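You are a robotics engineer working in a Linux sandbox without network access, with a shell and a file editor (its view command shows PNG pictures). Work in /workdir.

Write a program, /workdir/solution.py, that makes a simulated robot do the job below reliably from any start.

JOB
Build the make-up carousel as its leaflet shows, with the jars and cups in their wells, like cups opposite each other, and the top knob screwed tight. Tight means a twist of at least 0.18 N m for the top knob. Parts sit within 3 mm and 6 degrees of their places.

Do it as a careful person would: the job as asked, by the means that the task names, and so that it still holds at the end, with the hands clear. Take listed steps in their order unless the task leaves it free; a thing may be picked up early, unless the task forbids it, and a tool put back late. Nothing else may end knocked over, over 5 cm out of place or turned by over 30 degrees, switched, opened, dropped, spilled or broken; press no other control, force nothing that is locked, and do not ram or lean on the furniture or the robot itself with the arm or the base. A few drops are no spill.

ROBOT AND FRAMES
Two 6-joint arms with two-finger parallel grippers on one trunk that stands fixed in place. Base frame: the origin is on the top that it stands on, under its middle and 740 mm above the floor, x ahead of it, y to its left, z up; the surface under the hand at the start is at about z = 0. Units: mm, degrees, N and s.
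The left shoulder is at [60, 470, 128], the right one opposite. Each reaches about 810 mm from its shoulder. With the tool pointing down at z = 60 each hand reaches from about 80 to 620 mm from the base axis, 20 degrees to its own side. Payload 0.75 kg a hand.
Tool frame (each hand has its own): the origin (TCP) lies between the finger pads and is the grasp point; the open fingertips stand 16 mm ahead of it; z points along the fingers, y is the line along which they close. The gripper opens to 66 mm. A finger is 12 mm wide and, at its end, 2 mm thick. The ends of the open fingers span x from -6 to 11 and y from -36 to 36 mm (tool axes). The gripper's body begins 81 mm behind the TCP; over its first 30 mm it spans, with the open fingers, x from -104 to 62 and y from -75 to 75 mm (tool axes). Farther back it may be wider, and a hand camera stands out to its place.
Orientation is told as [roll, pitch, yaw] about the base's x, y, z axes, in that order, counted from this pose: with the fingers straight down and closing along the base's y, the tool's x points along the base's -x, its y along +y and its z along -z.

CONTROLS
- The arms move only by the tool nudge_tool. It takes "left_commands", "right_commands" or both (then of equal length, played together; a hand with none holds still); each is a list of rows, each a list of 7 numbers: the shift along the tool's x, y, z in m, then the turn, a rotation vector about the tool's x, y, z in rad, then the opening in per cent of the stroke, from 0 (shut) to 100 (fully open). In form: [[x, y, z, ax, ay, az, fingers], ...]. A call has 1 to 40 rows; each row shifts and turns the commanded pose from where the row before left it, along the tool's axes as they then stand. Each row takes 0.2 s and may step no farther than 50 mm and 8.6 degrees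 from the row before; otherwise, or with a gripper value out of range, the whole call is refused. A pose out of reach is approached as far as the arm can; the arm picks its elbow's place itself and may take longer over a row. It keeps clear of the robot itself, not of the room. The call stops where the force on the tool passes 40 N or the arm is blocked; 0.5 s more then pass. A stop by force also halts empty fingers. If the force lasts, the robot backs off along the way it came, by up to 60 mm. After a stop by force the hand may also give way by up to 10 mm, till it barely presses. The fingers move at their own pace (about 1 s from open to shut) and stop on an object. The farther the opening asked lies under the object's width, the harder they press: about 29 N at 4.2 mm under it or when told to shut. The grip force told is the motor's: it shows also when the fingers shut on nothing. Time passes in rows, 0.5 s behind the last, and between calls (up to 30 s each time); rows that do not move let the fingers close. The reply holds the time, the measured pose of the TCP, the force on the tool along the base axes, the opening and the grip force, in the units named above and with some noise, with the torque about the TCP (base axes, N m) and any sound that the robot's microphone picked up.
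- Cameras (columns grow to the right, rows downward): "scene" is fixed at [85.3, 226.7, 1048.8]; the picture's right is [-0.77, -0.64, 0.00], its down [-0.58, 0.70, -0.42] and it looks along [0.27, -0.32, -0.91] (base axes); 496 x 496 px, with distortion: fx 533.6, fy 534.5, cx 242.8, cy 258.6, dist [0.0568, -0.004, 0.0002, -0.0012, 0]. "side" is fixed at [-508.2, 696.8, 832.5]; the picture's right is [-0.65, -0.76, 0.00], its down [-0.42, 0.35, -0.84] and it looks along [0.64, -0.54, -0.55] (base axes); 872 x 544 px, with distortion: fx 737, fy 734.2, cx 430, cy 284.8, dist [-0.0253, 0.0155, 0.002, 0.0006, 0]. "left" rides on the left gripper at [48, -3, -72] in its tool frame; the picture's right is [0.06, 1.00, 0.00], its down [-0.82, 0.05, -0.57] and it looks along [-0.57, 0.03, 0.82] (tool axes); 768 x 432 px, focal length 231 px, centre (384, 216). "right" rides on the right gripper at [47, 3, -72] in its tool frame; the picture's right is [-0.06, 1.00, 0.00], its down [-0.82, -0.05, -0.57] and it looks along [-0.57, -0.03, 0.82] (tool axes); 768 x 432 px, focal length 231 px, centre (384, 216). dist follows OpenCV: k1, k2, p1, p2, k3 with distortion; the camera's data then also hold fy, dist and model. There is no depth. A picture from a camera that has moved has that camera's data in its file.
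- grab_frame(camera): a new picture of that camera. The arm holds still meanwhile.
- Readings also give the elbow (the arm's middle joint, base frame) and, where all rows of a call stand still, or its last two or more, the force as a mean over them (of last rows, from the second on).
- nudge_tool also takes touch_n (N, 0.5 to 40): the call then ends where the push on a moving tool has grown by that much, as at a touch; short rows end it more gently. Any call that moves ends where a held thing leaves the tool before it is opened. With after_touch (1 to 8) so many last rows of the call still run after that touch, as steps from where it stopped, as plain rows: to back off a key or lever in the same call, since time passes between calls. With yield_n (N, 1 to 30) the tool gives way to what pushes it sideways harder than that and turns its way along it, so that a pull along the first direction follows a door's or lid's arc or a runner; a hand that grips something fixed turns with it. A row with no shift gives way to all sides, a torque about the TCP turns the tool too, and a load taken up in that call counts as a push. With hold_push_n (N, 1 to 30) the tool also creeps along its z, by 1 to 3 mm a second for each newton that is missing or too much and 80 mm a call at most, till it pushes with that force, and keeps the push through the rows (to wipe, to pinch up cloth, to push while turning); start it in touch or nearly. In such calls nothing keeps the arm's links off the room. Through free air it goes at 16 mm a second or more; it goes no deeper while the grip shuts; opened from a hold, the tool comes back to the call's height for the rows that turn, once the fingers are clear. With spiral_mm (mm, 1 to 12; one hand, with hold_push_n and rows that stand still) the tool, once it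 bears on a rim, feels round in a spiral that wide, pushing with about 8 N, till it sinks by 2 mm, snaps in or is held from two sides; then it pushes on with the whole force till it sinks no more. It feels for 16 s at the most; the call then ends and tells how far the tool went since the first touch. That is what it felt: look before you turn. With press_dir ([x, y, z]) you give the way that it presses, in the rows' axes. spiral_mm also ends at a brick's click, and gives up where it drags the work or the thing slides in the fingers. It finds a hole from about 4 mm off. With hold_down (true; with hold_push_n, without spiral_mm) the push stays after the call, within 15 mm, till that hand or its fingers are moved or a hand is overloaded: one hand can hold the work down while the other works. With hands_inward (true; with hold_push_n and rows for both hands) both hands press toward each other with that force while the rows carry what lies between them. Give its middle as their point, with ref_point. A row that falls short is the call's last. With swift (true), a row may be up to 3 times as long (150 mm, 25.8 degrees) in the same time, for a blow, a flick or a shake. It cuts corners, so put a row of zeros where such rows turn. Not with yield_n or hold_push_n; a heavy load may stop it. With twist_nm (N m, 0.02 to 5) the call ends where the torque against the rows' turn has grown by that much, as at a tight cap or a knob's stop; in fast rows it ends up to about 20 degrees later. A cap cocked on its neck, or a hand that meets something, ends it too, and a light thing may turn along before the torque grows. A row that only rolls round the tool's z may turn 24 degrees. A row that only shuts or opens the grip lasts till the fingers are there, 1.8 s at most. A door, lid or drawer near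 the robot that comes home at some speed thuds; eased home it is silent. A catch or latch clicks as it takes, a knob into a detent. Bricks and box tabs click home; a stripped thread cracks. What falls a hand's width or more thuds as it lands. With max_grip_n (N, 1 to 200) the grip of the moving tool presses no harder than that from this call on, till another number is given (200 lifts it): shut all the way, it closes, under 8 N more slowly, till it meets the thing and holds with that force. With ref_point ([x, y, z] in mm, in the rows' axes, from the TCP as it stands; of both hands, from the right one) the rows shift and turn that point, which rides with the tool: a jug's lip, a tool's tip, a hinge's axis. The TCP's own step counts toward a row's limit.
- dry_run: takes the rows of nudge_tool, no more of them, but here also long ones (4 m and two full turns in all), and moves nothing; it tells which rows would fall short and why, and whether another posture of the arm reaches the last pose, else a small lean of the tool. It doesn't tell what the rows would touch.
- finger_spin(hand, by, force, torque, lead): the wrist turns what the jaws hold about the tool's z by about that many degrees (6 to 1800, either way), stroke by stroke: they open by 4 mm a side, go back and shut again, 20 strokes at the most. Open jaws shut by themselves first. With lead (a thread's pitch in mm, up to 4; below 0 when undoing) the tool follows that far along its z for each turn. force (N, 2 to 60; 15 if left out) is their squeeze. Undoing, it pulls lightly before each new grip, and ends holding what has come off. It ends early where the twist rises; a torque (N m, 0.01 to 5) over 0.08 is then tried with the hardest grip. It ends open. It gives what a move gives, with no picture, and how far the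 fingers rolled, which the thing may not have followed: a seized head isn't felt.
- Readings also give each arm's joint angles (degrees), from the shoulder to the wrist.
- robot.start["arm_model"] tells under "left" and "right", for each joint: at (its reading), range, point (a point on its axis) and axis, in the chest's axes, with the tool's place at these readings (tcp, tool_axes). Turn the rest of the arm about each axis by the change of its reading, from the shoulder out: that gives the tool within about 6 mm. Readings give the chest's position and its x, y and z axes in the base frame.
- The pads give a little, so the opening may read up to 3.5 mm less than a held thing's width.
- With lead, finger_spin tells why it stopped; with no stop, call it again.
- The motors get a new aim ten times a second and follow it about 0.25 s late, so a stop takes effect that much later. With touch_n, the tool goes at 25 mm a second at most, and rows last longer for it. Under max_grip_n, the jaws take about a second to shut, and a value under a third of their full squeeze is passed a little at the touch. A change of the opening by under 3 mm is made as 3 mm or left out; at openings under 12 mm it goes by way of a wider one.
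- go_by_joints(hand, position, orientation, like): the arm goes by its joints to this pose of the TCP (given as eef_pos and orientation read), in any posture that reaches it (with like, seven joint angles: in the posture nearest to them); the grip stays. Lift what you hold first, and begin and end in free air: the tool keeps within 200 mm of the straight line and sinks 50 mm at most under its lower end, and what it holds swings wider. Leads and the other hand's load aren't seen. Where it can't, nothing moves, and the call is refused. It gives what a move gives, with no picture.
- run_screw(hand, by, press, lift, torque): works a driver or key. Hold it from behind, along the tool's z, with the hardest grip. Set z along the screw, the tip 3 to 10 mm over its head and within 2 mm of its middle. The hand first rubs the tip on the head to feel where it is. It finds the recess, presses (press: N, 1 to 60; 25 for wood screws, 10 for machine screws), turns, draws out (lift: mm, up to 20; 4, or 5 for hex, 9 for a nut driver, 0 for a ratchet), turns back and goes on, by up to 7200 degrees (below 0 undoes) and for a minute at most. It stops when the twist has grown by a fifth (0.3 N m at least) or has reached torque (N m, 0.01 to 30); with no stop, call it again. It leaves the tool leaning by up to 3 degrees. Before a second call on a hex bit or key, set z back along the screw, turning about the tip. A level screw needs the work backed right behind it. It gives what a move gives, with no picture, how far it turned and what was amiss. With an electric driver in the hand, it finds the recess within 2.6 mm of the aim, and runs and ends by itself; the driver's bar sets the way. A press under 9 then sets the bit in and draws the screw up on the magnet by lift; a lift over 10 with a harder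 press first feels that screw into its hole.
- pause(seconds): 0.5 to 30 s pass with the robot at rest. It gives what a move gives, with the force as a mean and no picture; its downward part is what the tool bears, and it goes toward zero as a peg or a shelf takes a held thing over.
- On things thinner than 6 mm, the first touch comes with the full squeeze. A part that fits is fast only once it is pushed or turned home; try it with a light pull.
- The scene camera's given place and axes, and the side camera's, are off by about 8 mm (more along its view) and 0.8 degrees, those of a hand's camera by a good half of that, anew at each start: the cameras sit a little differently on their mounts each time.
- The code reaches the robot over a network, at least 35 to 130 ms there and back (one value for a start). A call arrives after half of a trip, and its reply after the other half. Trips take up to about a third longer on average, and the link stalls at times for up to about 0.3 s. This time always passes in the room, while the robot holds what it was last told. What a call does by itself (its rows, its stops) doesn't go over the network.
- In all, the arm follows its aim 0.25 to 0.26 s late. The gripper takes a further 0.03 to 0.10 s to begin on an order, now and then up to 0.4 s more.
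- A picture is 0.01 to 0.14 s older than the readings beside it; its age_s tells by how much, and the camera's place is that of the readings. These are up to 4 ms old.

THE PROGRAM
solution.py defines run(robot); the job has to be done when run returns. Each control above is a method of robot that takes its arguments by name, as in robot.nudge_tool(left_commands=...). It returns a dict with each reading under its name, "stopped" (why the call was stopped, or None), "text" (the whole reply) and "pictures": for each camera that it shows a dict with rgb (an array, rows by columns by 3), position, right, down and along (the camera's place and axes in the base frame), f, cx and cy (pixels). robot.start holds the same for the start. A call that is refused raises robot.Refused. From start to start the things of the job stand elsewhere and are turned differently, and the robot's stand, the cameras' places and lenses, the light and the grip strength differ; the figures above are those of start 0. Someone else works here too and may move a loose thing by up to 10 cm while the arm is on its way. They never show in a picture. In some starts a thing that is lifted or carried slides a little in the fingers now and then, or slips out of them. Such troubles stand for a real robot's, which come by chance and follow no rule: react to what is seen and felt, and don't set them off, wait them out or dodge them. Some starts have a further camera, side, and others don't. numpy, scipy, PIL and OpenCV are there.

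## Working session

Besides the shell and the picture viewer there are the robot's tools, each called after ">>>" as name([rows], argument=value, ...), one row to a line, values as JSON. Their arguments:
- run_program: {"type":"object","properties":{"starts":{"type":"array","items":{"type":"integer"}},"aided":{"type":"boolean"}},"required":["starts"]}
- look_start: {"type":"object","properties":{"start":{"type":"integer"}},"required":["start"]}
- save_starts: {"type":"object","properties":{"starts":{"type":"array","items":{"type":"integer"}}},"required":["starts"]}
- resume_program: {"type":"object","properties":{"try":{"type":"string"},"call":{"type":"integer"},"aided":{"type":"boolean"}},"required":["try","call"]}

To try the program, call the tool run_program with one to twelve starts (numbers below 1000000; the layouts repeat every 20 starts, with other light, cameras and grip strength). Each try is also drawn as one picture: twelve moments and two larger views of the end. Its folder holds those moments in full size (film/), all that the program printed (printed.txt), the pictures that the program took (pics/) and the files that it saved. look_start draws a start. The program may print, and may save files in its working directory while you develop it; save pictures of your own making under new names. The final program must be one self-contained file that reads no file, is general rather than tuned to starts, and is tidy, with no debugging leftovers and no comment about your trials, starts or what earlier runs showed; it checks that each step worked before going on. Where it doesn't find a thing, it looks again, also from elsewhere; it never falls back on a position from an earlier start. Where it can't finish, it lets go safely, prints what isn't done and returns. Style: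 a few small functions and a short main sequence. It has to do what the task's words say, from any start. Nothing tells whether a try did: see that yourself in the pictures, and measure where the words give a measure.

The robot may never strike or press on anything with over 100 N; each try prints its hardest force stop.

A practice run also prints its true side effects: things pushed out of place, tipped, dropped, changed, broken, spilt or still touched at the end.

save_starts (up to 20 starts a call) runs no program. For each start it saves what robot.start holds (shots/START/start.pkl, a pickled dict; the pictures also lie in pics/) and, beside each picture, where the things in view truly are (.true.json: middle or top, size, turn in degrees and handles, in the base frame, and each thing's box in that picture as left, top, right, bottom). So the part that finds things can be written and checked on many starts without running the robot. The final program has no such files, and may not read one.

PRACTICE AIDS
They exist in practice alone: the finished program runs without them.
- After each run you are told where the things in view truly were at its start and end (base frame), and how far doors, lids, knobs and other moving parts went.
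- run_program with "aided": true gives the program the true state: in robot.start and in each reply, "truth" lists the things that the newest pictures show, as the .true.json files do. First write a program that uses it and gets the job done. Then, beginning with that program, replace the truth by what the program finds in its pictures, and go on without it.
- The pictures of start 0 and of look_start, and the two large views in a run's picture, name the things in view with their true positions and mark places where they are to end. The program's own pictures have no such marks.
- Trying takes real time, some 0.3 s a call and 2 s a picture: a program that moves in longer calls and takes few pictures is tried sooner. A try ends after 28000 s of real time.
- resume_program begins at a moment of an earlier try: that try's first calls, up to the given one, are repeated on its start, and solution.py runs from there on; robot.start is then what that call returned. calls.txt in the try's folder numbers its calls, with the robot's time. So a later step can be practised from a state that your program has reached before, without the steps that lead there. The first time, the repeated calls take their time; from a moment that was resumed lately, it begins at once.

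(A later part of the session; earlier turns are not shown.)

```bash
cd /workdir/dev; cat e7.py; echo -----; cat e3.py; echo -----; cat e6.py; echo ------; cat dbg.py; echo -----; cat dry.py; cat mk.sh
```

```text
SIDES={'left':1,'right':-1}
PARK={k:pointing((310,380*s,235),0) for k,s in SIDES.items()}
HIGH=215
def lookouts(arm):
    return [pointing((x,y*SIDES[arm.side],HIGH),0) for x,y in ((150,110),(280,110),(410,110),(410,340),(280,340),(175,310))]
def viewing(arm,point,yaw,lean,roll,height):
    tool=pointing((0,0,height),yaw,lean)@frame(turn=(roll,0,0)); camera=tool@arm.mount
    ray=camera[:3,:3]@[0,-.45,1]
    tool[:2,3]=(point-camera[:3,3]-ray*(point[2]-camera[2,3])/ray[2])[:2]
    return tool
def run(robot):
  try:
    A=[Arm(robot,k) for k in ('left','right')]; S=[]
    for a in A: a.move(PARK[a.side])
    def note(v):
        for p in (LARGE,SMALL):
            f=sight_tier(v,p)
            if f: S.append((p.name,f))
    for a in A:
        for T in lookouts(a): a.move(T); note(a.look('survey'))
        own=[f for n,f in S if f.view.arm is a]
        if not own: say('no tier',a.side); a.move(PARK[a.side]); continue
        c=min((f.pose[:3,3] for f in own),key=lambda c:norm(c-a.pivots[0])); az=bearing(c-a.pivots[0])
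        for yaw,lean,roll,h in ((-135,0,10,0),(-80,20,-15,0),(-25,-10,15,30),(25,25,-15,0),(80,0,15,30),(135,12,-10,0)):
            a.move(viewing(a,c,az+yaw,lean,roll,HIGH+h)); note(a.look('cal'))
        a.move(PARK[a.side])
    first={}
    for n,f in S:
        f.pose=f.pose@spin(90*round(bearing((inv(f.pose)@first.setdefault(n,f.pose))[:,0])/90))
    th=calibrate(A,S)
    r=np.array([gap(f.pose,th[n]) for n,f in S]); say(''.join(f.view.arm.side[0]+n[0].upper() for n,f in S),'rms',np.sqrt((r**2).mean(0))[:3],*[T[:2,3] for T in th.values()])
    for e in LOG:
        if e['kind']=='pic': e['errors']=A[e['side']=='right'].errors
  finally: save(robot)
-----
def tru(robot,name):
    r=robot.grab_frame(camera='scene'); return [(t['centre'],t['yaw'],t['tilt']) for t in r.get('truth',[]) if t['name']==name] or [(0,0,0)]
def sounds(a): return [l for l in a.reply['text'].split('\n') if 'sound' in l.lower() or 'thud' in l.lower() or 'click' in l.lower()]
FIX=np.vstack([block((200,355,0),(560,400,130)),np.array([(525+.5*z,y,z) for z in range(0,290,15) for y in range(-310,140,15)]),
   arc(55,30,0,count=24)[:,:3]]+[arc(35,z,0,count=12)[:,:3] for z in range(50,500,20)]+[block((-40,365,0),(175,575,70),20),block((-40,-575,0),(175,-365,70),20)])
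def P(x,y,z=8,yaw=0): return frame((x,y,z),(0,0,yaw))
W=[(FOOT,P(161,-20,0)),(LARGE,P(161,-20,24,-30)),(SMALL,P(428,-301,8,-4)),(SLEEVE,P(411,324)),(COLLAR,P(441,259)),(KNOB,P(275,-34)),
   (JAR,P(289,44)),(JAR,P(274,50)),(JAR,P(280,175)),(JAR,P(288,324)),(TALL,P(271,-126)),(TALL,P(251,-492)),(LOW,P(344,-193)),(LOW,P(308,-390))]+[(DIVIDER,P(x,-435,11,90)) for x in (365,410,455,500)]
W=[Thing(*w) for w in W]; BIG,TOP=W[1],W[2]
def obst(skip=None): return np.vstack([FIX]+[carried(t.pose,t.part.surface()) for t in W if t is not skip])
PARK={'left':pointing((140,250,260),-85,45),'right':pointing((140,-290,260),85,45)}
def clear_for(A,a):
    for o in A:
        if o is not a and norm(gap(PARK[o.side],o.pose)[:3])>30: travel(o,PARK[o.side],obst())
def turn(a,base,angle):
    O=obst(base); g=base.part.grasps[0]; w=base.part.width+12
    tool=max((base.pose@spin(k) for k in range(0,360,15)),key=lambda p:min(ease(a,p@spin(angle*u)@g,w,O,90) for u in (0,.5,1))-99*(abs(a.nearest(p@g)[5]-a.nearest(p@spin(angle)@g)[5])>180))
    a.opening=w/.66; travel(a,raised(tool@g,95),obst()); a.move(raised(tool@g,25),pace=20); a.settle(raised(tool@g,15),1); a.move(tool@g,pace=5); say(' turn at',gap(a.pose,tool@g)); a.grip(0); a.move(tool@spin(angle)@g); say(' turned',gap(a.pose,tool@spin(angle)@g)); a.grip(w)
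    a.move(raised(a.pose,100),pace=15); T=base.pose@spin(angle)
    f=a.look('turned').fit(base.part,T,[3,3,2,.5,.5,6]); say(' base',gap(f.pose,T),f.support,f.seen)
    if f.support>.4: T=upright(f.pose,f.pose[2,3])
    D=T@inv(base.pose)
    for t in W:
        if norm(t.pose[:2,3]-base.pose[:2,3])<70 and t.pose[2,3]>base.pose[2,3]: t.pose=D@t.pose
    base.pose=T
def plan(A,t,base,rels,rise):
    O=obst(t); part=t.part
    takes=[(a,g,*easiest(a,[t.pose@spin(k)@g for k in part.spins],min(66,part.width+24),O,45)) for a in A for g in part.grasps]
    takes=[x for x in takes if x[2]>-np.inf]; plans=[]
    for angle in (0,45,-45,90,-90):
        D=base.pose@spin(angle)@inv(base.pose)
        O=np.vstack([FIX]+[carried((D if norm(u.pose[:2,3]-base.pose[:2,3])<70 else np.eye(4))@u.pose,u.part.surface()) for u in W if u is not t])
        for a,g,s1,t1 in takes:
            for i,rel in enumerate(rels):
                s2,t2=easiest(a,[D@base.pose@rel@spin(k)@g for k in part.spins],part.width+6,O,rise)
                plans.append((s1+s2-tilt(g@DOWN)/10-norm(t.pose[:2,3]-a.pivots[0,:2])/500-4*(angle!=0),s1,s2,a,t1,t2,i,angle))
        sc,s1,s2,a,t1,t2,i,angle=max(plans,key=lambda p:p[0])
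        if s2>-4 or len(rels)==1 and norm(rels[0][:2,3])<1: break
    say('plan',part.name,a.side,s1,s2,'lean',tilt(t1@DOWN),'yaws',bearing(-t1[:,0]),bearing(-t2[:,0]),'turn',angle,'seat',bearing(t2[:3,3]-base.pose[:3,3]))
    clear_for(A,a)
    if angle: turn(a,base,angle)
    return a,t1,t2,rels.pop(i)
def pick(a,t,tool,up=45):
    part,T=t.part,t.pose; G=inv(T)@tool; TAG[0]='pick '+part.name
    a.opening=min(66,part.width+24)/.66
    travel(a,raised(tool,up),obst())
    v=a.look(); f=v.fit(part,T,[4,4,1,.5,.5,3],(12,8,5,3,2,1.5)); say(' seen',gap(f.pose,T),f.support,f.seen); T=upright(f.pose,T[2,3])
    if f.support<.4 and part is JAR and t is W[7] and T[1,3]>80:
        t.pose=P(274,50); return pick(a,t,t.pose@G)
    a.move(raised(T@G,25),pace=20); a.settle(raised(T@G,12),1.2); a.move(T@G,pace=5); say(' at',gap(a.pose,T@G))
    a.grip(0,part.squeeze); a.part,a.held=part,inv(a.pose)@T; say(' gripped',a.width,a.reply[a.side+'_grasp_force'])
    a.move(raised(a.pose,25),pace=8)
def measure_(a,base):
    v=a.look(); f=v.fit(a.part,a.pose@a.held,[2,2,2,3,3,1],(6,4,3,2,1.5)); say(' in hand',gap(inv(a.pose)@f.pose,a.held),f.support,f.seen,a.width)
    if f.support>.5: a.held=inv(a.pose)@f.pose
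    v.cover(carried(a.pose@a.held,a.part.surface())); f=v.fit(base.part,base.pose,[3,3,2,.5,.5,4]); say(' base',gap(f.pose,base.pose),f.support,f.seen)
    if f.support>.4 and f.seen>.2: base.pose=upright(f.pose,f.pose[2,3])
def aimed(a,tool,seat):
    if a.part is DIVIDER: return seat@spin(180*round(bearing((inv(seat)@tool@a.held)[:,0])/180))@inv(a.held)
    return frame(seat[:3,3],(0,0,bearing((tool@a.held)[:,0])))@inv(a.held)
def off(a,seat): return (inv(seat)@a.pose@a.held)[:3,3]
def release(a,t,seat,base,up):
    part=a.part; a.grip(part.width+7); a.part=None; t.pose=seat; TAG[0]='placed '+part.name
    a.move(raised(a.pose,up),pace=15); v=a.look(); f=v.fit(base.part,base.pose,[3,3,2,.5,.5,4]); say(' base',gap(f.pose,base.pose),f.support,f.seen)
    rel=inv(base.pose)@seat
    if f.support>.4 and f.seen>.2: base.pose=upright(f.pose,f.pose[2,3])
    f=v.fit(part,base.pose@rel,[2,2,3,5,5,2],(5,3,2,1.5)); say(' placed',gap(inv(base.pose@rel)@f.pose,np.eye(4)),f.support,f.seen)
def put(A,t,base,rels,entry,way,depth):
    a,t1,t2,rel=plan(A,t,base,rels,max(60,entry+10)); pick(a,t,t1); TAG[0]='hover '+t.part.name
    seat=lambda:base.pose@rel
    at=lambda out,up,side=0: aimed(a,t2,seat()@frame((out,side,up)))
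    travel(a,at(way[0][0]*2,entry+12),obst(t))
    for dx,dy in ((0,0),(0,0),(1.5,0),(-1.5,0),(0,1.5),(0,-1.5)):
        measure_(a,base)
        a.settle(at(way[0][0]+dx,entry+5,dy),.5); say(' centred',off(a,seat()))
        for out,up in way: a.move(at(out+dx,up,dy),pace=3); say(' down',out,up,off(a,seat()))
        if off(a,seat())[2]<depth: break
        a.move(at(way[0][0],entry+10),pace=6)
    return a,at,seat()
def divider(A,t,rels):
    a,at,seat=put(A,t,BIG,rels,32,((2.5,20),(-2.5,19),(-2.5,-3)),5); release(a,t,seat,BIG,60)
def well(A,t,base,rels,top):
    a,at,seat=put(A,t,base,rels,top,((0,-3),),2.5); release(a,t,seat,base,55)
def thread(A,t,base,z):
    e=166-z; a,at,seat=put(A,t,base,[inv(base.pose)@upright(base.pose,z)],e,((0,e-11),),e-(2 if t.part is KNOB else 5))
    if t.part is KNOB:
        for i in range(4):
            r=a.robot.finger_spin(hand=a.side,by=1800,force=25,torque=.25,lead=1.25); a.read(r); print(r['stopped'],r['text'][:420]); say(off(a,seat),a.width,tru(a.robot,'carousel foot'))
            if r['stopped']: break
        a.opening=a.width/.66; a.synchronise()
    else: a.move(at(0,-2),pace=7); say(' seated',off(a,seat))
    release(a,t,upright(a.pose@a.held,z),base,60 if z>140 else 200-a.pose[2,3])
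def relocate(A,t,spot):
    gs=t.part.grasps; t.part.grasps=[pointing((0,0,17),0,l)@frame(-PAD) for l in (0,12,-12,24,-24,35,-35)]
    a,t1,t2,rel=plan(A,t,Thing(FOOT,spot),[np.eye(4)],45); t.part.grasps=gs; pick(a,t,t1)
    travel(a,aimed(a,t2,raised(spot,10)),obst(t)); a.move(aimed(a,t2,raised(spot,-1.5)),pace=3); say(' set down',off(a,spot)); t.pose=upright(a.pose@a.held,spot[2,3]); a.grip(a.part.width+14); a.part=None; a.move(raised(a.pose,45),pace=15)
def run(robot):
  try:
    A=resumed_arms(robot,pickle.load(open('/workdir/shots/1/start.pkl','rb')),pickle.load(open('/workdir/dev/err1.pkl','rb')))
    W[7].pose=P(280,110)
    for a in A:
        travel(a,PARK[a.side],obst()); f=a.look('park').fit(LARGE,BIG.pose,[5,5,2,.5,.5,5]); say('park',gap(f.pose,BIG.pose),f.support,f.seen)
    rels=[spin(90*k)@frame((50,0,4)) for k in range(4)]
    for k in range(4): divider(A,W[14+k],rels)
    rels=[spin(45+90*k)@frame((56,0,4)) for k in range(4)]
    for k in range(4): well(A,W[6+k],BIG,rels,5.4)
    thread(A,W[3],BIG,86); thread(A,TOP,BIG,102)
    f=[a for a in A if norm(gap(PARK[a.side],a.pose)[:3])>30][0].look().fit(SMALL,TOP.pose,[3,3,2,.5,.5,8]); say('small',gap(f.pose,TOP.pose),f.support); TOP.pose=upright(f.pose,f.pose[2,3])
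    for k,i in enumerate((10,12,11,13)): well(A,W[i],TOP,[spin(45+90*k)@frame((43,0,4))],6.3)
    thread(A,W[4],TOP,144); relocate(A,W[5],P(380,-60)); thread(A,W[5],TOP,153)
    for a in A: travel(a,PARK[a.side],obst()); a.look('end')
  finally: save(robot)
-----
def tru(robot,name):
    r=robot.grab_frame(camera='scene'); return [(t['centre'],t['yaw'],t['tilt']) for t in r.get('truth',[]) if t['name']==name] or [(0,0,0)]
def sounds(a): return [l for l in a.reply['text'].split('\n') if 'sound' in l.lower() or 'thud' in l.lower() or 'click' in l.lower()]
FIX=np.vstack([block((200,355,0),(560,400,130)),np.array([(525+.5*z,y,z) for z in range(0,290,15) for y in range(-310,140,15)]),
   arc(55,30,0,count=24)[:,:3]]+[arc(35,z,0,count=12)[:,:3] for z in range(50,500,20)]+[block((-40,365,0),(175,575,70),20),block((-40,-575,0),(175,-365,70),20)])
def P(x,y,z=8,yaw=0): return frame((x,y,z),(0,0,yaw))
W=[(FOOT,P(161,-20,0)),(LARGE,P(161,-20,24,-30)),(SMALL,P(428,-301,8,-4)),(SLEEVE,P(411,324)),(COLLAR,P(441,259)),(KNOB,P(275,-34)),
   (JAR,P(289,44)),(JAR,P(274,50)),(JAR,P(280,175)),(JAR,P(288,324)),(TALL,P(271,-126)),(TALL,P(251,-492)),(LOW,P(344,-193)),(LOW,P(308,-390))]+[(DIVIDER,P(x,-435,11,90)) for x in (365,410,455,500)]
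W=[Thing(*w) for w in W]; BIG,TOP=W[1],W[2]
def obst(skip=None): return np.vstack([FIX]+[carried(t.pose,t.part.surface()) for t in W if t is not skip])
PARK={'left':pointing((140,250,260),-85,45),'right':pointing((140,-290,260),85,45)}
def clear_for(A,a):
    for o in A:
        if o is not a and norm(gap(PARK[o.side],o.pose)[:3])>30: travel(o,PARK[o.side],obst())
def turn(a,base,angle):
    O=obst(base); g=base.part.grasps[0]; w=base.part.width+12
    tool=max((base.pose@spin(k) for k in range(0,360,15)),key=lambda p:min(ease(a,p@spin(angle*u)@g,w,O,90) for u in (0,.5,1))-99*(abs(a.nearest(p@g)[5]-a.nearest(p@spin(angle)@g)[5])>180))
    a.opening=w/.66; travel(a,raised(tool@g,95),obst()); a.move(raised(tool@g,25),pace=20); a.settle(raised(tool@g,15),1); a.move(tool@g,pace=5); say(' turn at',gap(a.pose,tool@g)); a.grip(0); a.move(tool@spin(angle)@g); say(' turned',gap(a.pose,tool@spin(angle)@g)); a.grip(w)
    a.move(raised(a.pose,100),pace=15); T=base.pose@spin(angle)
    f=a.look('turned').fit(base.part,T,[3,3,2,.5,.5,6]); say(' base',gap(f.pose,T),f.support,f.seen)
    if f.support>.4: T=upright(f.pose,f.pose[2,3])
    D=T@inv(base.pose)
    for t in W:
        if norm(t.pose[:2,3]-base.pose[:2,3])<70 and t.pose[2,3]>base.pose[2,3]: t.pose=D@t.pose
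    base.pose=T
def plan(A,t,base,rels,rise):
    O=obst(t); part=t.part
    takes=[(a,g,*easiest(a,[t.pose@spin(k)@g for k in part.spins],min(66,part.width+24),O,45)) for a in A for g in part.grasps]
    takes=[x for x in takes if x[2]>-np.inf]; plans=[]
    for angle in (0,45,-45,90,-90):
        D=base.pose@spin(angle)@inv(base.pose)
        O=np.vstack([FIX]+[carried((D if norm(u.pose[:2,3]-base.pose[:2,3])<70 else np.eye(4))@u.pose,u.part.surface()) for u in W if u is not t])
        for a,g,s1,t1 in takes:
            for i,rel in enumerate(rels):
                s2,t2=easiest(a,[D@base.pose@rel@spin(k)@g for k in part.spins],part.width+6,O,rise)
                plans.append((s1+s2-tilt(g@DOWN)/10-norm(t.pose[:2,3]-a.pivots[0,:2])/500-4*(angle!=0),s1,s2,a,t1,t2,i,angle))
        sc,s1,s2,a,t1,t2,i,angle=max(plans,key=lambda p:p[0])
        if s2>-4 or len(rels)==1 and norm(rels[0][:2,3])<1: break
    say('plan',part.name,a.side,s1,s2,'lean',tilt(t1@DOWN),'yaws',bearing(-t1[:,0]),bearing(-t2[:,0]),'turn',angle,'seat',bearing(t2[:3,3]-base.pose[:3,3]))
    clear_for(A,a)
    if angle: turn(a,base,angle)
    return a,t1,t2,rels.pop(i)
def pick(a,t,tool,up=45):
    part,T=t.part,t.pose; G=inv(T)@tool; TAG[0]='pick '+part.name
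    a.opening=min(66,part.width+24)/.66
    travel(a,raised(tool,up),obst())
    v=a.look(); f=v.fit(part,T,[4,4,1,.5,.5,3],(12,8,5,3,2,1.5)); say(' seen',gap(f.pose,T),f.support,f.seen); T=upright(f.pose,T[2,3])
    if f.support<.4 and part is JAR and t is W[7] and T[1,3]>80:
        t.pose=P(274,50); return pick(a,t,t.pose@G)
    a.move(raised(T@G,25),pace=20); a.settle(raised(T@G,12),1.2); a.move(T@G,pace=5); say(' at',gap(a.pose,T@G))
    a.grip(0,part.squeeze); a.part,a.held=part,inv(a.pose)@T; say(' gripped',a.width,a.reply[a.side+'_grasp_force'])
    a.move(raised(a.pose,25),pace=8)
def measure_(a,base):
    v=a.look(); f=v.fit(a.part,a.pose@a.held,[2,2,2,3,3,1],(6,4,3,2,1.5)); say(' in hand',gap(inv(a.pose)@f.pose,a.held),f.support,f.seen,a.width)
    if f.support>.5: a.held=inv(a.pose)@f.pose
    v.cover(carried(a.pose@a.held,a.part.surface())); f=v.fit(base.part,base.pose,[3,3,2,.5,.5,4]); say(' base',gap(f.pose,base.pose),f.support,f.seen)
    if f.support>.4 and f.seen>.2: base.pose=upright(f.pose,f.pose[2,3])
def aimed(a,tool,seat):
    if a.part is DIVIDER: return seat@spin(180*round(bearing((inv(seat)@tool@a.held)[:,0])/180))@inv(a.held)
    return frame(seat[:3,3],(0,0,bearing((tool@a.held)[:,0])))@inv(a.held)
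def off(a,seat): return (inv(seat)@a.pose@a.held)[:3,3]
def release(a,t,seat,base,up):
    part=a.part; a.grip(part.width+7); a.part=None; t.pose=seat; TAG[0]='placed '+part.name
    a.move(raised(a.pose,up),pace=15); v=a.look(); f=v.fit(base.part,base.pose,[3,3,2,.5,.5,4]); say(' base',gap(f.pose,base.pose),f.support,f.seen)
    rel=inv(base.pose)@seat
    if f.support>.4 and f.seen>.2: base.pose=upright(f.pose,f.pose[2,3])
    f=v.fit(part,base.pose@rel,[2,2,3,5,5,2],(5,3,2,1.5)); say(' placed',gap(inv(base.pose@rel)@f.pose,np.eye(4)),f.support,f.seen)
def put(A,t,base,rels,entry,way,depth):
    a,t1,t2,rel=plan(A,t,base,rels,max(60,entry+10)); pick(a,t,t1); TAG[0]='hover '+t.part.name
    seat=lambda:base.pose@rel
    at=lambda out,up,side=0: aimed(a,t2,seat()@frame((out,side,up)))
    travel(a,at(way[0][0]*2,entry+12),obst(t))
    for dx,dy in ((0,0),(0,0),(1.5,0),(-1.5,0),(0,1.5),(0,-1.5)):
        measure_(a,base)
        a.settle(at(way[0][0]+dx,entry+5,dy),.5); say(' centred',off(a,seat()))
        for out,up in way: a.move(at(out+dx,up,dy),pace=3); say(' down',out,up,off(a,seat()))
        if off(a,seat())[2]<depth: break
        a.move(at(way[0][0],entry+10),pace=6)
    return a,at,seat()
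def divider(A,t,rels):
    a,at,seat=put(A,t,BIG,rels,32,((2.5,20),(-2.5,19),(-2.5,-3)),5); release(a,t,seat,BIG,60)
def well(A,t,base,rels,top):
    a,at,seat=put(A,t,base,rels,top,((0,-3),),2.5); release(a,t,seat,base,55)
def thread(A,t,base,z):
    e=166-z; a,at,seat=put(A,t,base,[inv(base.pose)@upright(base.pose,z)],e,((0,e-11),),e-(2 if t.part is KNOB else 5))
    if t.part is KNOB:
        for i in range(4):
            r=a.robot.finger_spin(hand=a.side,by=1800,force=25,torque=.25,lead=1.25); a.read(r); print(r['stopped'],r['text'][:420]); say(off(a,seat),a.width,tru(a.robot,'carousel foot'))
            if r['stopped']: break
        a.opening=a.width/.66; a.synchronise()
    else: a.move(at(0,-2),pace=7); say(' seated',off(a,seat))
    release(a,t,upright(a.pose@a.held,z),base,60 if z>140 else 200-a.pose[2,3])
def relocate(A,t,spot):
    gs=t.part.grasps; t.part.grasps=[pointing((0,0,17),0,l)@frame(-PAD) for l in (0,12,-12,24,-24,35,-35)]
    a,t1,t2,rel=plan(A,t,Thing(FOOT,spot),[np.eye(4)],45); t.part.grasps=gs; pick(a,t,t1)
    travel(a,aimed(a,t2,raised(spot,10)),obst(t)); a.move(aimed(a,t2,raised(spot,-1.5)),pace=3); say(' set down',off(a,spot)); t.pose=upright(a.pose@a.held,spot[2,3]); a.grip(a.part.width+14); a.part=None; a.move(raised(a.pose,45),pace=15)
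def roll(a,angle,step,**k):
    n=int(np.ceil(abs(angle)/step)); rows=[[0,0,0,0,0,float(np.radians(angle/n)),float(a.opening)]]*n+[[0,0,0,0,0,0,float(a.opening)]]*2
    a.read(a.robot.nudge_tool(**{a.side+'_commands':rows},**k)); a.aim=a.aim@spin(angle)
    if a.reply['stopped']: say('STOP',a.reply['stopped']); a.synchronise()
def lag(a): return (inv(a.aim)[:3,:3]@gap(a.aim,a.reading)[3:])[2]
def run(robot):
  try:
    A=resumed_arms(robot,pickle.load(open('/workdir/shots/1/start.pkl','rb')),pickle.load(open('/workdir/dev/err1.pkl','rb')))
    a=A[1]; K=frame((163.4,-18,152)); say(a.pose[:3,3],a.q)
    def see():
        a.grip(40); v=a.look('knob'); f=v.fit(KNOB,K,[2,2,3,2,2,1],(6,4,3,2,1.5)); K[:2,3]=f.pose[:2,3]
        T={t['name']:t['yaw'] for t in LOG[-1]['truth'] or []}; say('knob',f.pose[:3,3],f.support,len(LOG[-1]['truth'] or []),T.get('carousel foot'),T.get('top knob'))
    def stroke(h,F,steps):
        T=pointing(K[:3,3]+[0,0,h],100); a.move(T); a.settle(T,1); a.synchronise(a.aim); a.grip(0); q=a.q.copy(); a.press=F; a.play([a.slack(q)[0]]*4); say('h',h,'press',F,gap(a.pose,T)[:3],a.reply['right_contact_force'],a.reply['right_grasp_force'])
        c=a.slack(q)[0]; e=np.eye(6)[5]; R=[]
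        for d in steps:
            n=int(abs(d)/6)+1; a.play([c+e*d*k/n for k in range(1,n+1)]+[c+e*d]*2); c=c+e*d
            R.append([c[5]-a.q[5],a.reply['right_ft_torque'][2],a.width,*gap(a.pose,T)[:3]])
        R=np.array(R); say(' lag',R[:,0]); say(' tq',R[:,1]); say(' w',R[::3,2],'z',R[::3,5],'xy',R[-1,3:5])
        q[5]=a.q[5]; a.press=0; a.play([a.slack(q)[0]]*3); see()
    see()
    for h,F in ((20,8),(15,8),(20,11),(15,5),(11,8)):
        stroke(h,F,[30]+[4]*20)
        stroke(h,8,[-2,-2,-4,-12,-20,-20,-15])
  finally: save(robot)
------

import pickle, json, time
np.set_printoptions(suppress=True,precision=2,linewidth=200)
LOG=[]; TAG=['']
def say(*a): print(*[np.round(x,2) if isinstance(x,(float,np.ndarray,np.floating)) else x for x in a],flush=True)
def snap(self,tag=''):
    r=self.robot.grab_frame(camera=self.side); pic=r['pictures'][self.side]
    LOG.append(dict(kind='pic',side=self.side,tag=tag or TAG[0],pic=pic,q=self.q,width=self.width,errors=self.errors.copy(),part=self.part and self.part.name,held=self.held,time=self.reply['time'],truth=r.get('truth')))
    return View(self,pic)
Arm.look=snap
def save(robot,**kw): pickle.dump(dict(start=robot.start,log=LOG,**kw),open('log.pkl','wb'))
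def truth(start,name):
    out={}
    for c in ['scene','side','left','right']:
        try: d=json.load(open(f'/workdir/shots/{start%20}/pics/000_{c}.true.json'))
        except Exception: continue
        for t in d['things']:
            if t['name']==name: out[tuple(t['centre'])]=t
    return list(out.values())
class Fake:
    def __init__(s,start): s.start=start
    def go_by_joints(s,**k): return s.start
    class Refused(Exception): pass
def resumed_arms(robot,start,errors):
    A=[Arm(Fake(start),k) for k in ('left','right')]
    for a in A:
        a.robot=robot; a.errors=errors[a.side]; a.read(robot.start); a.synchronise(); a.opening=min(100,a.width/.66)
    return A
_play=Arm.play
def logged_play(self,commands,**k):
    q0=self.q
    try: _play(self,commands,**k)
    finally: LOG.append(dict(kind='move',side=self.side,tag=TAG[0],q0=q0,commands=np.array(commands),q=self.q,text=self.reply.get('text'),time=self.reply['time'],part=self.part and self.part.name,width=self.width))
Arm.play=logged_play
-----
import sys,os
from off import *
exec(open('/workdir/dev/'+sys.argv[1]).read()); os.chdir('/tmp')
for n in sys.argv[2:]:
    LOG.clear(); r=Kinematic(int(n)); run(r); print('dry',r.r['time'],r.calls,len(LOG))
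#!/bin/bash
# mk.sh [experiment.py]: solution = sources + debugging aids + experiment
cd /workdir/dev; cat src/*.py dbg.py $1 > ../solution.py; python3 -m py_compile ../solution.py; rm -rf ../__pycache__
```

```bash
cd /workdir/dev; cat off.py; echo ----; cat show.py; echo ----; cat sv.py; echo ----; cat t16.py; echo; echo ----; sed -n 1,120p e4.py | grep -n -i "divider\|way" | head -30; ls ../runs | tail -30; ls ../shots | head -30
```

```text
"""offline use of the sources"""
import glob
from scipy.optimize import least_squares
from show import load,grid,zoom
for f in sorted(glob.glob('/workdir/dev/src/*.py')): exec(compile(open(f).read(),f,'exec'))
exec(open('/workdir/dev/dbg.py').read())
def arms_of(start): return {s:Arm(Fake(start),s) for s in ('left','right')}
def view_of(arms,e,errors=True):
    a=arms[e['side']]; a.q=e['q']; a.width=e.get('width',e.get('w'))
    if errors and 'errors' in e and len(e['errors'])==len(a.errors): a.errors=e['errors']
    return View(a,e['pic'])
def draw(v,items=(),c=None,half=None,s=1,mask=True,gain=1):
    im=np.clip(v.rgb*gain,0,255).astype(np.uint8)
    if c is None: c,half=(384,216),(384,216)
    elif len(c)==3: c=v.project(np.array(c,float))
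    hx,hy=(half,half) if np.isscalar(half) else half
    if mask: im[cv2.morphologyEx(v.free,cv2.MORPH_GRADIENT,np.ones((2,2)))>0]=(0,255,0)
    im=zoom(im,c,half,s)
    for (o,T),col in zip(items,itertools.cycle([(255,0,0),(0,255,255),(255,255,0),(255,0,255)])):
        for u in (v.project(carried(T,o[:,:3]))-[c[0]-hx,c[1]-hy])*s:
            if abs(u).max()<5000: cv2.circle(im,tuple(int(x) for x in np.round(u*8)),7,col,-1,cv2.LINE_AA,3)
    return im
class Kinematic:
    """robot stand-in: follows commands exactly, shows the start pictures"""
    class Refused(Exception): pass
    def __init__(s,n):
        s.start=pickle.load(open(f'/workdir/shots/{n}/start.pkl','rb')); s.r=dict(s.start); s.a=arms_of(s.start); s.T={k:a.reading for k,a in s.a.items()}; s.q={k:a.q for k,a in s.a.items()}; s.calls=0
    def put(s,k,T):
        a=s.a[k]; a.limits=np.array(s.start['arm_model'][k]['range'])[JOINTS].T; q=a.nearest(T,s.q[k])
        if norm(gap(T,a.chain(q)[0]))>1: print('cannot follow',k,T[:3,3],q)
        s.T[k]=T; s.q[k]=q; q=q+(q-a.slack(q)[0]); T=a.chain(q)[0]
        s.r=dict(s.r); s.r[k+'_eef_pos']=T[:3,3]; s.r[k+'_orientation']=Rotation.from_matrix((T@DOWN)[:3,:3]).as_euler('xyz',degrees=True); s.r[k+'_joint angles']=list(np.insert(q,2,0))
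    def go_by_joints(s,hand,position,orientation,like):
        s.put(hand,frame(position,Rotation.from_euler('xyz',orientation,degrees=True).as_rotvec(degrees=True))@DOWN); return s.r
    def nudge_tool(s,left_commands=None,right_commands=None,**kw):
        s.calls+=1
        for k,rows in (('left',left_commands),('right',right_commands)):
            for r in rows or []:
                assert norm(r[:3])<.05 and np.degrees(norm(r[3:6]))<8.6 or not any(r[:5]) and abs(np.degrees(r[5]))<24,r
                s.put(k,s.T[k]@frame(np.array(r[:3])*1000,np.degrees(r[3:6]))); s.r['time']+=.2
        s.r['time']+=.5
        for k,rows in (('left',left_commands),('right',right_commands)):
            if rows: s.r[k+'_grip_width']=rows[-1][6]*.66
        return s.r
    def finger_spin(s,**k): return dict(s.r,stopped='x',text='')
    def grab_frame(s,camera): return dict(pictures={camera:s.start['pictures'][camera]})
def measure(V,model,x,reaches=(6,4,2,1.5,1.5),faint=.03):
    """multi-view fit of model(x)->outline in world coordinates"""
    x=np.array(x,float); I=np.eye(4)
    for reach in reaches:
        O=model(x); obs=[]
        for v in V:
            n,d,st=v.edges(O,I,reach); ok=st>faint; obs.append((v,ok,n[ok],(v.project(O[:,:3])+d[:,None]*n)[ok]))
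        def res(x):
            O=model(x); return np.concatenate([((v.project(O[ok,:3])-m)*n).sum(1) for v,ok,n,m in obs])
        o=least_squares(res,x,loss='cauchy',f_scale=max(.3,reach/5)); x=o.x
    return x,np.median(abs(o.fun)).round(2),len(o.fun)
def line(a,b,sign,count=12):
    a,b=np.array(a,float),np.array(b,float); t=(np.arange(count)+.5)/count
    return np.c_[a+t[:,None]*(b-a),np.tile((b-a)/norm(b-a),(count,1)),np.full(count,sign)]
def mosaic(V,z=20,res=.8,xr=(60,600),yr=(-560,520)):
    X,Y=np.meshgrid(np.arange(xr[1],xr[0],-res),np.arange(yr[1],yr[0],-res),indexing='ij'); P=np.stack([X,Y,X*0+z],-1)
    best=np.zeros(X.shape); out=np.zeros(P.shape,np.uint8)
    for v in V:
        u=v.project(P); d=P-v.pose[:3,3]; w=(-d[...,2]/norm(d,axis=2))**3/norm(d,axis=2)*v.shows(u); m=w>best
        out[m]=np.clip(v.sample(u),0,255)[m]; best=np.maximum(best,w)
    for x in range(100,xr[1],100): out[int((xr[1]-x)/res),::6]=(255,0,0); cv2.putText(out,str(x),(0,int((xr[1]-x)/res)),0,.4,(255,255,0))
    for y in range(-500,yr[1],100): out[::6,int((yr[1]-y)/res)]=(255,0,0); cv2.putText(out,str(y),(int((yr[1]-y)/res),12),0,.4,(255,255,0))
    return out
----
import pickle,numpy as np,cv2
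def load(run):
    import glob
    return pickle.load(open(glob.glob(f'/workdir/runs/{run}*/log.pkl')[0],'rb'))
def pics(run,tag=None): return [e for e in load(run)['log'] if e['kind']=='pic' and (tag is None or e['tag']==tag)]
def grid(ims,cols=2,out='/tmp/m.png',labels=None):
    h=max(i.shape[0] for i in ims);w=max(i.shape[1] for i in ims)
    W=np.zeros((h*((len(ims)+cols-1)//cols),w*cols,3),np.uint8)
    for j,i in enumerate(ims):
        i=np.ascontiguousarray(i)
        if i.ndim==2: i=np.dstack([i]*3)
        if labels: cv2.putText(i,str(labels[j]),(3,14),0,.5,(255,255,0),1,cv2.LINE_AA)
        W[(j//cols)*h:(j//cols)*h+i.shape[0],(j%cols)*w:(j%cols)*w+i.shape[1]]=i
    cv2.imwrite(out,W[:,:,::-1])
def zoom(im,c,half,s):
    hx,hy=(half,half) if np.isscalar(half) else half
    M=np.array([[s,0,-(c[0]-hx)*s],[0,s,-(c[1]-hy)*s]],float)
    return cv2.warpAffine(im,M,(int(2*hx*s),int(2*hy*s)),flags=cv2.INTER_CUBIC)
def scatter(sets,size=(330,300),lim=None,title=''):
    im=np.full((size[1],size[0],3),255,np.uint8); A=np.vstack([s for s in sets if len(s)])
    lo,hi=(A.min(0),A.max(0)) if lim is None else map(np.array,lim); f=lambda p:(int(10+(p[0]-lo[0])/(hi[0]-lo[0]+1e-9)*(size[0]-20)),int(size[1]-10-(p[1]-lo[1])/(hi[1]-lo[1]+1e-9)*(size[1]-20)))
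    cv2.line(im,f((0,lo[1])),f((0,hi[1])),(180,180,180)); cv2.line(im,f((lo[0],0)),f((hi[0],0)),(180,180,180))
    for s,c in zip(sets,[(255,0,0),(0,140,0),(0,0,255),(200,0,200),(0,0,0)]):
        for p in s: cv2.circle(im,f(p),2,c,-1)
    cv2.putText(im,f'{title} x[{lo[0]:.2f},{hi[0]:.2f}] y[{lo[1]:.2f},{hi[1]:.2f}]',(3,14),0,.42,(0,0,0),1,cv2.LINE_AA); return im
----
from off import *
RUNS={5:'021',**{s:'022' for s in (0,2,6,7,13,16,18)}}
def sviews(s):
    D=load(f'{RUNS[s]}_start{s}'); A=arms_of(D['start'])
    return [view_of(A,e) for e in D['log'] if e['kind']=='pic' and e['tag'] in ('survey','cal')]
----
from sv import *
import sys
def white(V,s):
    for side in ('left','right'):
        t=truth(s,'large tier' if side=='left' else 'small tier')[0]['centre']; W=[v for v in V if v.arm.side==side]
        W[0].arm.white=np.median(np.vstack([v.tints(arc(45,12,0,t[:2],60)[:,:3]) for v in W]),0)
if __name__=='__main__':
  for s in map(int,sys.argv[1:]):
    V=sviews(s); white(V,s); t0=time.time(); mat=find_mat(V); W=locate(V,mat,[p for p in PARTS for _ in range(p.count)])
    say('start',s,'mat',*mat,len(W),time.time()-t0); print('  ',*['%s %.2f(%d,%d,%.0f%s)'%(t.part.name.split()[-1 if t.part in(KNOB,SLEEVE) else 0][:3],t.support,*t.pose[:3,3],'/%d'%tilt(t.pose) if tilt(t.pose)>1 else '') for t in W])

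----
8:   (JAR,P(289,44)),(JAR,P(280,110)),(JAR,P(280,175)),(JAR,P(288,324)),(TALL,P(271,-126)),(TALL,P(251,-492)),(LOW,P(344,-193)),(LOW,P(308,-390))]+[(DIVIDER,P(x,-435,11,90)) for x in (365,410,455,500)]
57:    if a.part is DIVIDER: return seat@spin(180*round(bearing((inv(seat)@tool@a.held)[:,0])/180))@inv(a.held)
66:def divider(A,t,rels):
68:    a,t1,t2,rel=plan(A,t,BIG,rels,70); pick(a,t,t1); TAG[0]='hover divider'
008_start0
008_start1
008_start2
009_start0
010_start0
011_start0
011_start1
011_start2
012_start0
012_start1
012_start2
013_start1
014_start1
015_start1
016_start1
017_start1
018_start1
019_start1
020_start1
021_start3
021_start5
021_start6
021_start7
022_start0
022_start13
022_start16
022_start18
022_start2
022_start6
022_start7
0
1
10
11
12
13
14
15
16
17
18
19
2
3
4
5
6
7
8
9
```

```bash
cd /workdir/dev; cat e5.py | sed -n 40,120p; cat e2.py | sed -n 1,79p
```

```text
    clear_for(A,a)
    if angle: turn(a,base,angle)
    return a,t1,t2,rels.pop(i)
def pick(a,t,tool,up=45):
    part,T=t.part,t.pose; G=inv(T)@tool; TAG[0]='pick '+part.name
    a.opening=min(66,part.width+24)/.66
    travel(a,raised(tool,up),obst())
    v=a.look(); f=v.fit(part,T,[4,4,1,.5,.5,3],(12,8,5,3,2,1.5)); say(' seen',gap(f.pose,T),f.support,f.seen); T=upright(f.pose,T[2,3])
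    if f.support<.4 and part is JAR and t is W[7] and T[1,3]>80:
        t.pose=P(274,50); return pick(a,t,t.pose@G)
    a.move(raised(T@G,25),pace=20); a.settle(raised(T@G,12),1.2); a.move(T@G,pace=5); say(' at',gap(a.pose,T@G))
    a.grip(0,part.squeeze); a.part,a.held=part,inv(a.pose)@T; say(' gripped',a.width,a.reply[a.side+'_grasp_force'])
    a.move(raised(a.pose,25),pace=8)
def measure_(a,base):
    v=a.look(); f=v.fit(a.part,a.pose@a.held,[2,2,2,3,3,1],(6,4,3,2,1.5)); say(' in hand',gap(inv(a.pose)@f.pose,a.held),f.support,f.seen,a.width)
    if f.support>.5: a.held=inv(a.pose)@f.pose
    v.cover(carried(a.pose@a.held,a.part.surface())); f=v.fit(base.part,base.pose,[3,3,2,.5,.5,4]); say(' base',gap(f.pose,base.pose),f.support,f.seen)
    if f.support>.4 and f.seen>.2: base.pose=upright(f.pose,f.pose[2,3])
def aimed(a,tool,seat):
    if a.part is DIVIDER: return seat@spin(180*round(bearing((inv(seat)@tool@a.held)[:,0])/180))@inv(a.held)
    return frame(seat[:3,3],(0,0,bearing((tool@a.held)[:,0])))@inv(a.held)
def off(a,seat): return (inv(seat)@a.pose@a.held)[:3,3]
def release(a,t,seat,base,up):
    part=a.part; a.grip(part.width+7); a.part=None; t.pose=seat; TAG[0]='placed '+part.name
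    a.move(raised(a.pose,up),pace=15); v=a.look(); f=v.fit(base.part,base.pose,[3,3,2,.5,.5,4]); say(' base',gap(f.pose,base.pose),f.support,f.seen)
    rel=inv(base.pose)@seat
    if f.support>.4 and f.seen>.2: base.pose=upright(f.pose,f.pose[2,3])
    f=v.fit(part,base.pose@rel,[2,2,3,5,5,2],(5,3,2,1.5)); say(' placed',gap(inv(base.pose@rel)@f.pose,np.eye(4)),f.support,f.seen)
def put(A,t,base,rels,entry,way,depth):
    a,t1,t2,rel=plan(A,t,base,rels,max(60,entry+10)); pick(a,t,t1); TAG[0]='hover '+t.part.name
    seat=lambda:base.pose@rel
    at=lambda out,up,side=0: aimed(a,t2,seat()@frame((out,side,up)))
    travel(a,at(way[0][0]*2,entry+12),obst(t))
    for dx,dy in ((0,0),(0,0),(1.5,0),(-1.5,0),(0,1.5),(0,-1.5)):
        measure_(a,base)
        a.settle(at(way[0][0]+dx,entry+5,dy),.5); say(' centred',off(a,seat()))
        for out,up in way: a.move(at(out+dx,up,dy),pace=3); say(' down',out,up,off(a,seat()))
        if off(a,seat())[2]<depth: break
        a.move(at(way[0][0],entry+10),pace=6)
    return a,at,seat()
def divider(A,t,rels):
    a,at,seat=put(A,t,BIG,rels,32,((2.5,20),(-2.5,19),(-2.5,-3)),5); release(a,t,seat,BIG,60)
def well(A,t,base,rels,top):
    a,at,seat=put(A,t,base,rels,top,((0,-3),),2.5); release(a,t,seat,base,55)
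def thread(A,t,base,z):
    e=166-z; a,at,seat=put(A,t,base,[inv(base.pose)@upright(base.pose,z)],e,((0,e-11),),e-(2 if t.part is KNOB else 5))
    if t.part is KNOB:
        for i in range(4):
            r=a.robot.finger_spin(hand=a.side,by=1800,force=25,torque=.25,lead=1.25); a.read(r); print(r['stopped'],r['text'][:420]); say(off(a,seat),a.width,tru(a.robot,'carousel foot'))
            if r['stopped']: break
        a.opening=a.width/.66; a.synchronise()
    else: a.move(at(0,-2),pace=7); say(' seated',off(a,seat))
    release(a,t,upright(a.pose@a.held,z),base,60 if z>140 else 200-a.pose[2,3])
def relocate(A,t,spot):
    gs=t.part.grasps; t.part.grasps=[pointing((0,0,17),0,l)@frame(-PAD) for l in (0,12,-12,24,-24,35,-35)]
    a,t1,t2,rel=plan(A,t,Thing(FOOT,spot),[np.eye(4)],45); t.part.grasps=gs; pick(a,t,t1)
    travel(a,aimed(a,t2,raised(spot,10)),obst(t)); a.move(aimed(a,t2,raised(spot,-1.5)),pace=3); say(' set down',off(a,spot)); t.pose=upright(a.pose@a.held,spot[2,3]); a.grip(a.part.width+14); a.part=None; a.move(raised(a.pose,45),pace=15)
def roll(a,angle,step,**k):
    n=int(np.ceil(abs(angle)/step)); rows=[[0,0,0,0,0,float(np.radians(angle/n)),float(a.opening)]]*n+[[0,0,0,0,0,0,float(a.opening)]]*2
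    a.read(a.robot.nudge_tool(**{a.side+'_commands':rows},**k)); a.aim=a.aim@spin(angle)
    if a.reply['stopped']: say('STOP',a.reply['stopped']); a.synchronise()
def lag(a): return (inv(a.aim)[:3,:3]@gap(a.aim,a.reading)[3:])[2]
def run(robot):
  try:
    A=resumed_arms(robot,pickle.load(open('/workdir/shots/1/start.pkl','rb')),pickle.load(open('/workdir/dev/err1.pkl','rb')))
    a=A[1]; K=frame((163.4,-18,152)); say(a.pose[:3,3],a.q)
    def see():
        a.grip(40); f=a.look('knob').fit(KNOB,K,[2,2,3,2,2,1],(6,4,3,2,1.5)); K[:3,3]=f.pose[:3,3]; say('knob',K[:3,3],tilt(f.pose),f.support,tru(robot,'carousel foot'))
    def stroke(F,steps):
        T=pointing(K[:3,3]+[0,0,20],100); a.move(T); a.settle(T,1); a.synchronise(a.aim); a.grip(0); q=a.q.copy(); a.press=F; a.play([a.slack(q)[0]]*4); say('press',F,gap(a.pose,T),a.reply['right_contact_force'])
        c=a.slack(q)[0]; e=np.eye(6)[5]
        for d in steps:
            n=int(abs(d)/6)+1; a.play([c+e*d*k/n for k in range(1,n+1)]+[c+e*d]); c=c+e*d
            say('  at',a.q[5]-q[5],'lag',c[5]-a.q[5],a.reply['right_ft_torque'][2],a.reply['right_contact_force'],a.width,gap(a.pose,T)[:3],tru(robot,'carousel foot')[0][1],sounds(a))
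        q[5]=a.q[5]; a.press=0; a.play([a.slack(q)[0]]*3); see()
    see()
    stroke(15,[30,20]+[8]*9)
    stroke(15,[-1,-1,-1,-2,-4,-8])
    stroke(25,[8]*6)
    stroke(25,[-1,-1,-1,-2,-4,-8,-16])
  finally: save(robot)

def say(*a): print(*[np.round(x,2) if isinstance(x,(float,np.ndarray,np.floating)) else x for x in a],flush=True)
def tru(robot,name):
    r=robot.grab_frame(camera='scene'); return [(t['centre'],t['yaw'],t['tilt']) for t in r.get('truth',[]) if t['name']==name]
def sounds(a): return [l for l in a.reply['text'].split('\n') if 'sound' in l.lower() or 'thud' in l.lower() or 'click' in l.lower()]
FIX=np.vstack([block((200,355,0),(560,400,130)),np.array([(525+.5*z,y,z) for z in range(0,290,15) for y in range(-310,140,15)]),
   arc(55,30,0,count=24)[:,:3],arc(40,90,0,count=24)[:,:3],block((-40,365,0),(175,575,70),20),block((-40,-575,0),(175,-365,70),20)])
def P(x,y,z=8,yaw=0): return frame((x,y,z),(0,0,yaw))
W=[(FOOT,P(390,-85)),(RING,P(170,125,0)),(LARGE,P(425,140)),(SMALL,P(428,-301,8,-4)),(SLEEVE,P(411,324)),(COLLAR,P(441,259)),(KNOB,P(274,-32)),
   (JAR,P(289,44)),(JAR,P(280,110)),(JAR,P(280,175)),(JAR,P(288,324)),(TALL,P(271,-126)),(TALL,P(251,-492)),(LOW,P(344,-193)),(LOW,P(308,-390))]+[(DIVIDER,P(x,-435,11,90)) for x in (365,410,455,500)]
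W=[list(w) for w in W]
def obst(skip): return np.vstack([FIX]+[carried(T,p.surface()) for i,(p,T) in enumerate(W) if i!=skip])
def travel(a,goal,z):
    here=a.pose; z0=max(z,0)
    up=raised(here,max(0,z-here[2,3])); over=raised(goal,max(0,z-goal[2,3]))
    while a.solve(up) is None: up=up@frame(turn=(0,-5,0))
    while a.solve(over) is None: over=over@frame(turn=(0,-5,0))
    a.move(up,over,goal)
def choose(a,i,seats,leans=(0,-10,10,-20,20,30),rise=60,top=60):
    part,T=W[i]; O=obst(i); best=None
    for lean in leans:
        s1,t1=best_tool(a,part,[T,T@spin(180)] if part is DIVIDER else [T],lean,min(66,part.width+24),O,rise)
        s2,t2=best_tool(a,part,seats,lean,part.width+8,O,top)
        sc=s1+s2-abs(lean)/10
        if best is None or sc>best[0]: best=(sc,lean,t1,t2)
    say('choose',part.name,best[0],best[1],bearing(-best[2][:,0]),bearing(-best[3][:,0])); return best[1:]
def pick(a,i,tool,up=45):
    part,T=W[i]; G=inv(T)@tool; TAG[0]='pick '+part.name
    a.opening=min(66,part.width+24)/.66
    travel(a,raised(tool,up),200)
    v=a.look(); f=v.fit(part,T,[4,4,1,.5,.5,3],(12,8,5,3,2,1.5)); say('seen',gap(f.pose,T),f.support,f.seen); T=upright(f.pose,T[2,3])
    a.move(raised(T@G,8),pace=15); a.centre((T@G)[:3,3],within=1); a.move(T@G,pace=5); say('at',gap(a.pose,T@G))
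    a.grip(0,part.squeeze); held=inv(a.pose)@T; say('gripped',a.width,a.reply[a.side+'_grasp_force'],gap(a.pose,T@G))
    a.load=6 if part is FOOT else 1.2 if isinstance(part,Disc) else .2
    a.move(raised(a.pose,25),pace=8); TAG[0]='held '+part.name
    v=a.look(); f=v.fit(part,a.pose@held,[2,2,2,3,3,1],(8,5,3,2,1.5)); say('in hand',gap(inv(a.pose)@f.pose,held),f.support,f.seen,a.width,a.force)
    LOG[-1]['held']=held
    return inv(a.pose)@f.pose if f.support>.5 else held
def aim(tool,held,seat):
    """tool pose near this one that puts the held part's axis on the seat's"""
    p=tool@held; return frame(seat[:3,3],(0,0,bearing(p[:,0])))@inv(held)
def release(a,part):
    a.grip(part.width+10); a.load=0; say('released',sounds(a))
def setup(robot):
    A={k:Arm(robot,k) for k in ('left','right')}
    for k,e in pickle.load(open('/workdir/dev/err1.pkl','rb')).items(): A[k].errors=e
    return A['left'],A['right']
HOME={'left':pointing((300,330,230),-30,25),'right':pointing((300,-330,230),30,25)}
def thread(a,i,S,z,limit=74):
    """onto the post, down to seat height z"""
    part=W[i][0]; seat=raised(S,z)
    lean,t1,t2=choose(a,i,[raised(S,max(z,166-limit-part.grip))],(0,),top=90)
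    held=pick(a,i,t1); entry=aim(t2,held,raised(S,166))
    travel(a,raised(entry,10),raised(entry,20)[2,3]); TAG[0]='hover '+part.name
    v=a.look(); f=v.fit(part,a.pose@held,[1,1,1,2,2,1],(5,3,2,1.5)); say('in hand',gap(inv(a.pose)@f.pose,held),f.support,f.seen)
    f=v.fit(FOOT,S,[3,3,1,.5,.5,1]); say('foot',gap(f.pose,S),f.support,f.seen)
    a.move(raised(entry,4),pace=4); a.centre(S[:3,3],held); say('centred',gap(a.pose@held,raised(S,166)))
    for h in (163,159,150,130):
        a.move(aim(t2,held,raised(S,h)),pace=3); say('down',h,gap(a.pose@held,raised(S,h)),a.force)
    end=max(z,166-limit-(inv(held))[2,3]); a.move(aim(t2,held,raised(S,end)),pace=8); say('down',end,gap(a.pose@held,raised(S,end)),a.force)
    release(a,part); a.move(raised(a.pose,200-a.pose[2,3]),pace=15); W[i][1]=seat; a.look()
def run(robot):
  try:
    L,R=setup(robot)
    for a in (L,R): travel(a,HOME[a.side],230)
    S=P(160,-20,0)
    lean,t1,t2=choose(R,0,[S]); held=pick(R,0,t1,70)
    goal=aim(t2,held,S); travel(R,raised(goal,12),190); TAG[0]='foot down'
    v=R.look(); f=v.fit(FOOT,R.pose@held,[3,3,5,3,3,1]); say('in hand',gap(inv(R.pose)@f.pose,held),f.support,f.seen,'abs',gap(f.pose,S)); held=inv(R.pose)@f.pose
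    goal=aim(t2,held,S); R.move(raised(goal,5),pace=4); R.load=0; R.move(raised(goal,-1),pace=2); say(gap(R.pose,goal),R.force); release(R,FOOT)
    R.move(raised(R.pose,75)); f=R.look().fit(FOOT,S,[8,8,1,.5,.5,1],(12,8,5,3,2,1.5)); say('foot',gap(f.pose,S),f.support,tru(robot,'carousel foot')); S=W[0][1]=upright(f.pose,0)
    travel(R,HOME['right'],230)
    travel(L,pointing((160,-20,200),-77),200); f=L.look().fit(FOOT,S,[8,8,1,.5,.5,1],(12,8,5,3,2,1.5)); say('foot L',gap(f.pose,S),f.support); S=upright(f.pose,0)
    thread(L,1,S,15); say(tru(robot,'bearing ring'))
    f=L.look().fit(FOOT,S,[8,8,1,.5,.5,1]); say('foot L',gap(f.pose,S),f.support); S=upright(f.pose,0)
    thread(L,2,S,25,76); 
    f=L.look().fit(LARGE,raised(S,25),[8,8,3,1,1,20]); say('large',gap(f.pose,S),f.support)
    travel(L,HOME['left'],230)
  finally: save(robot)
```

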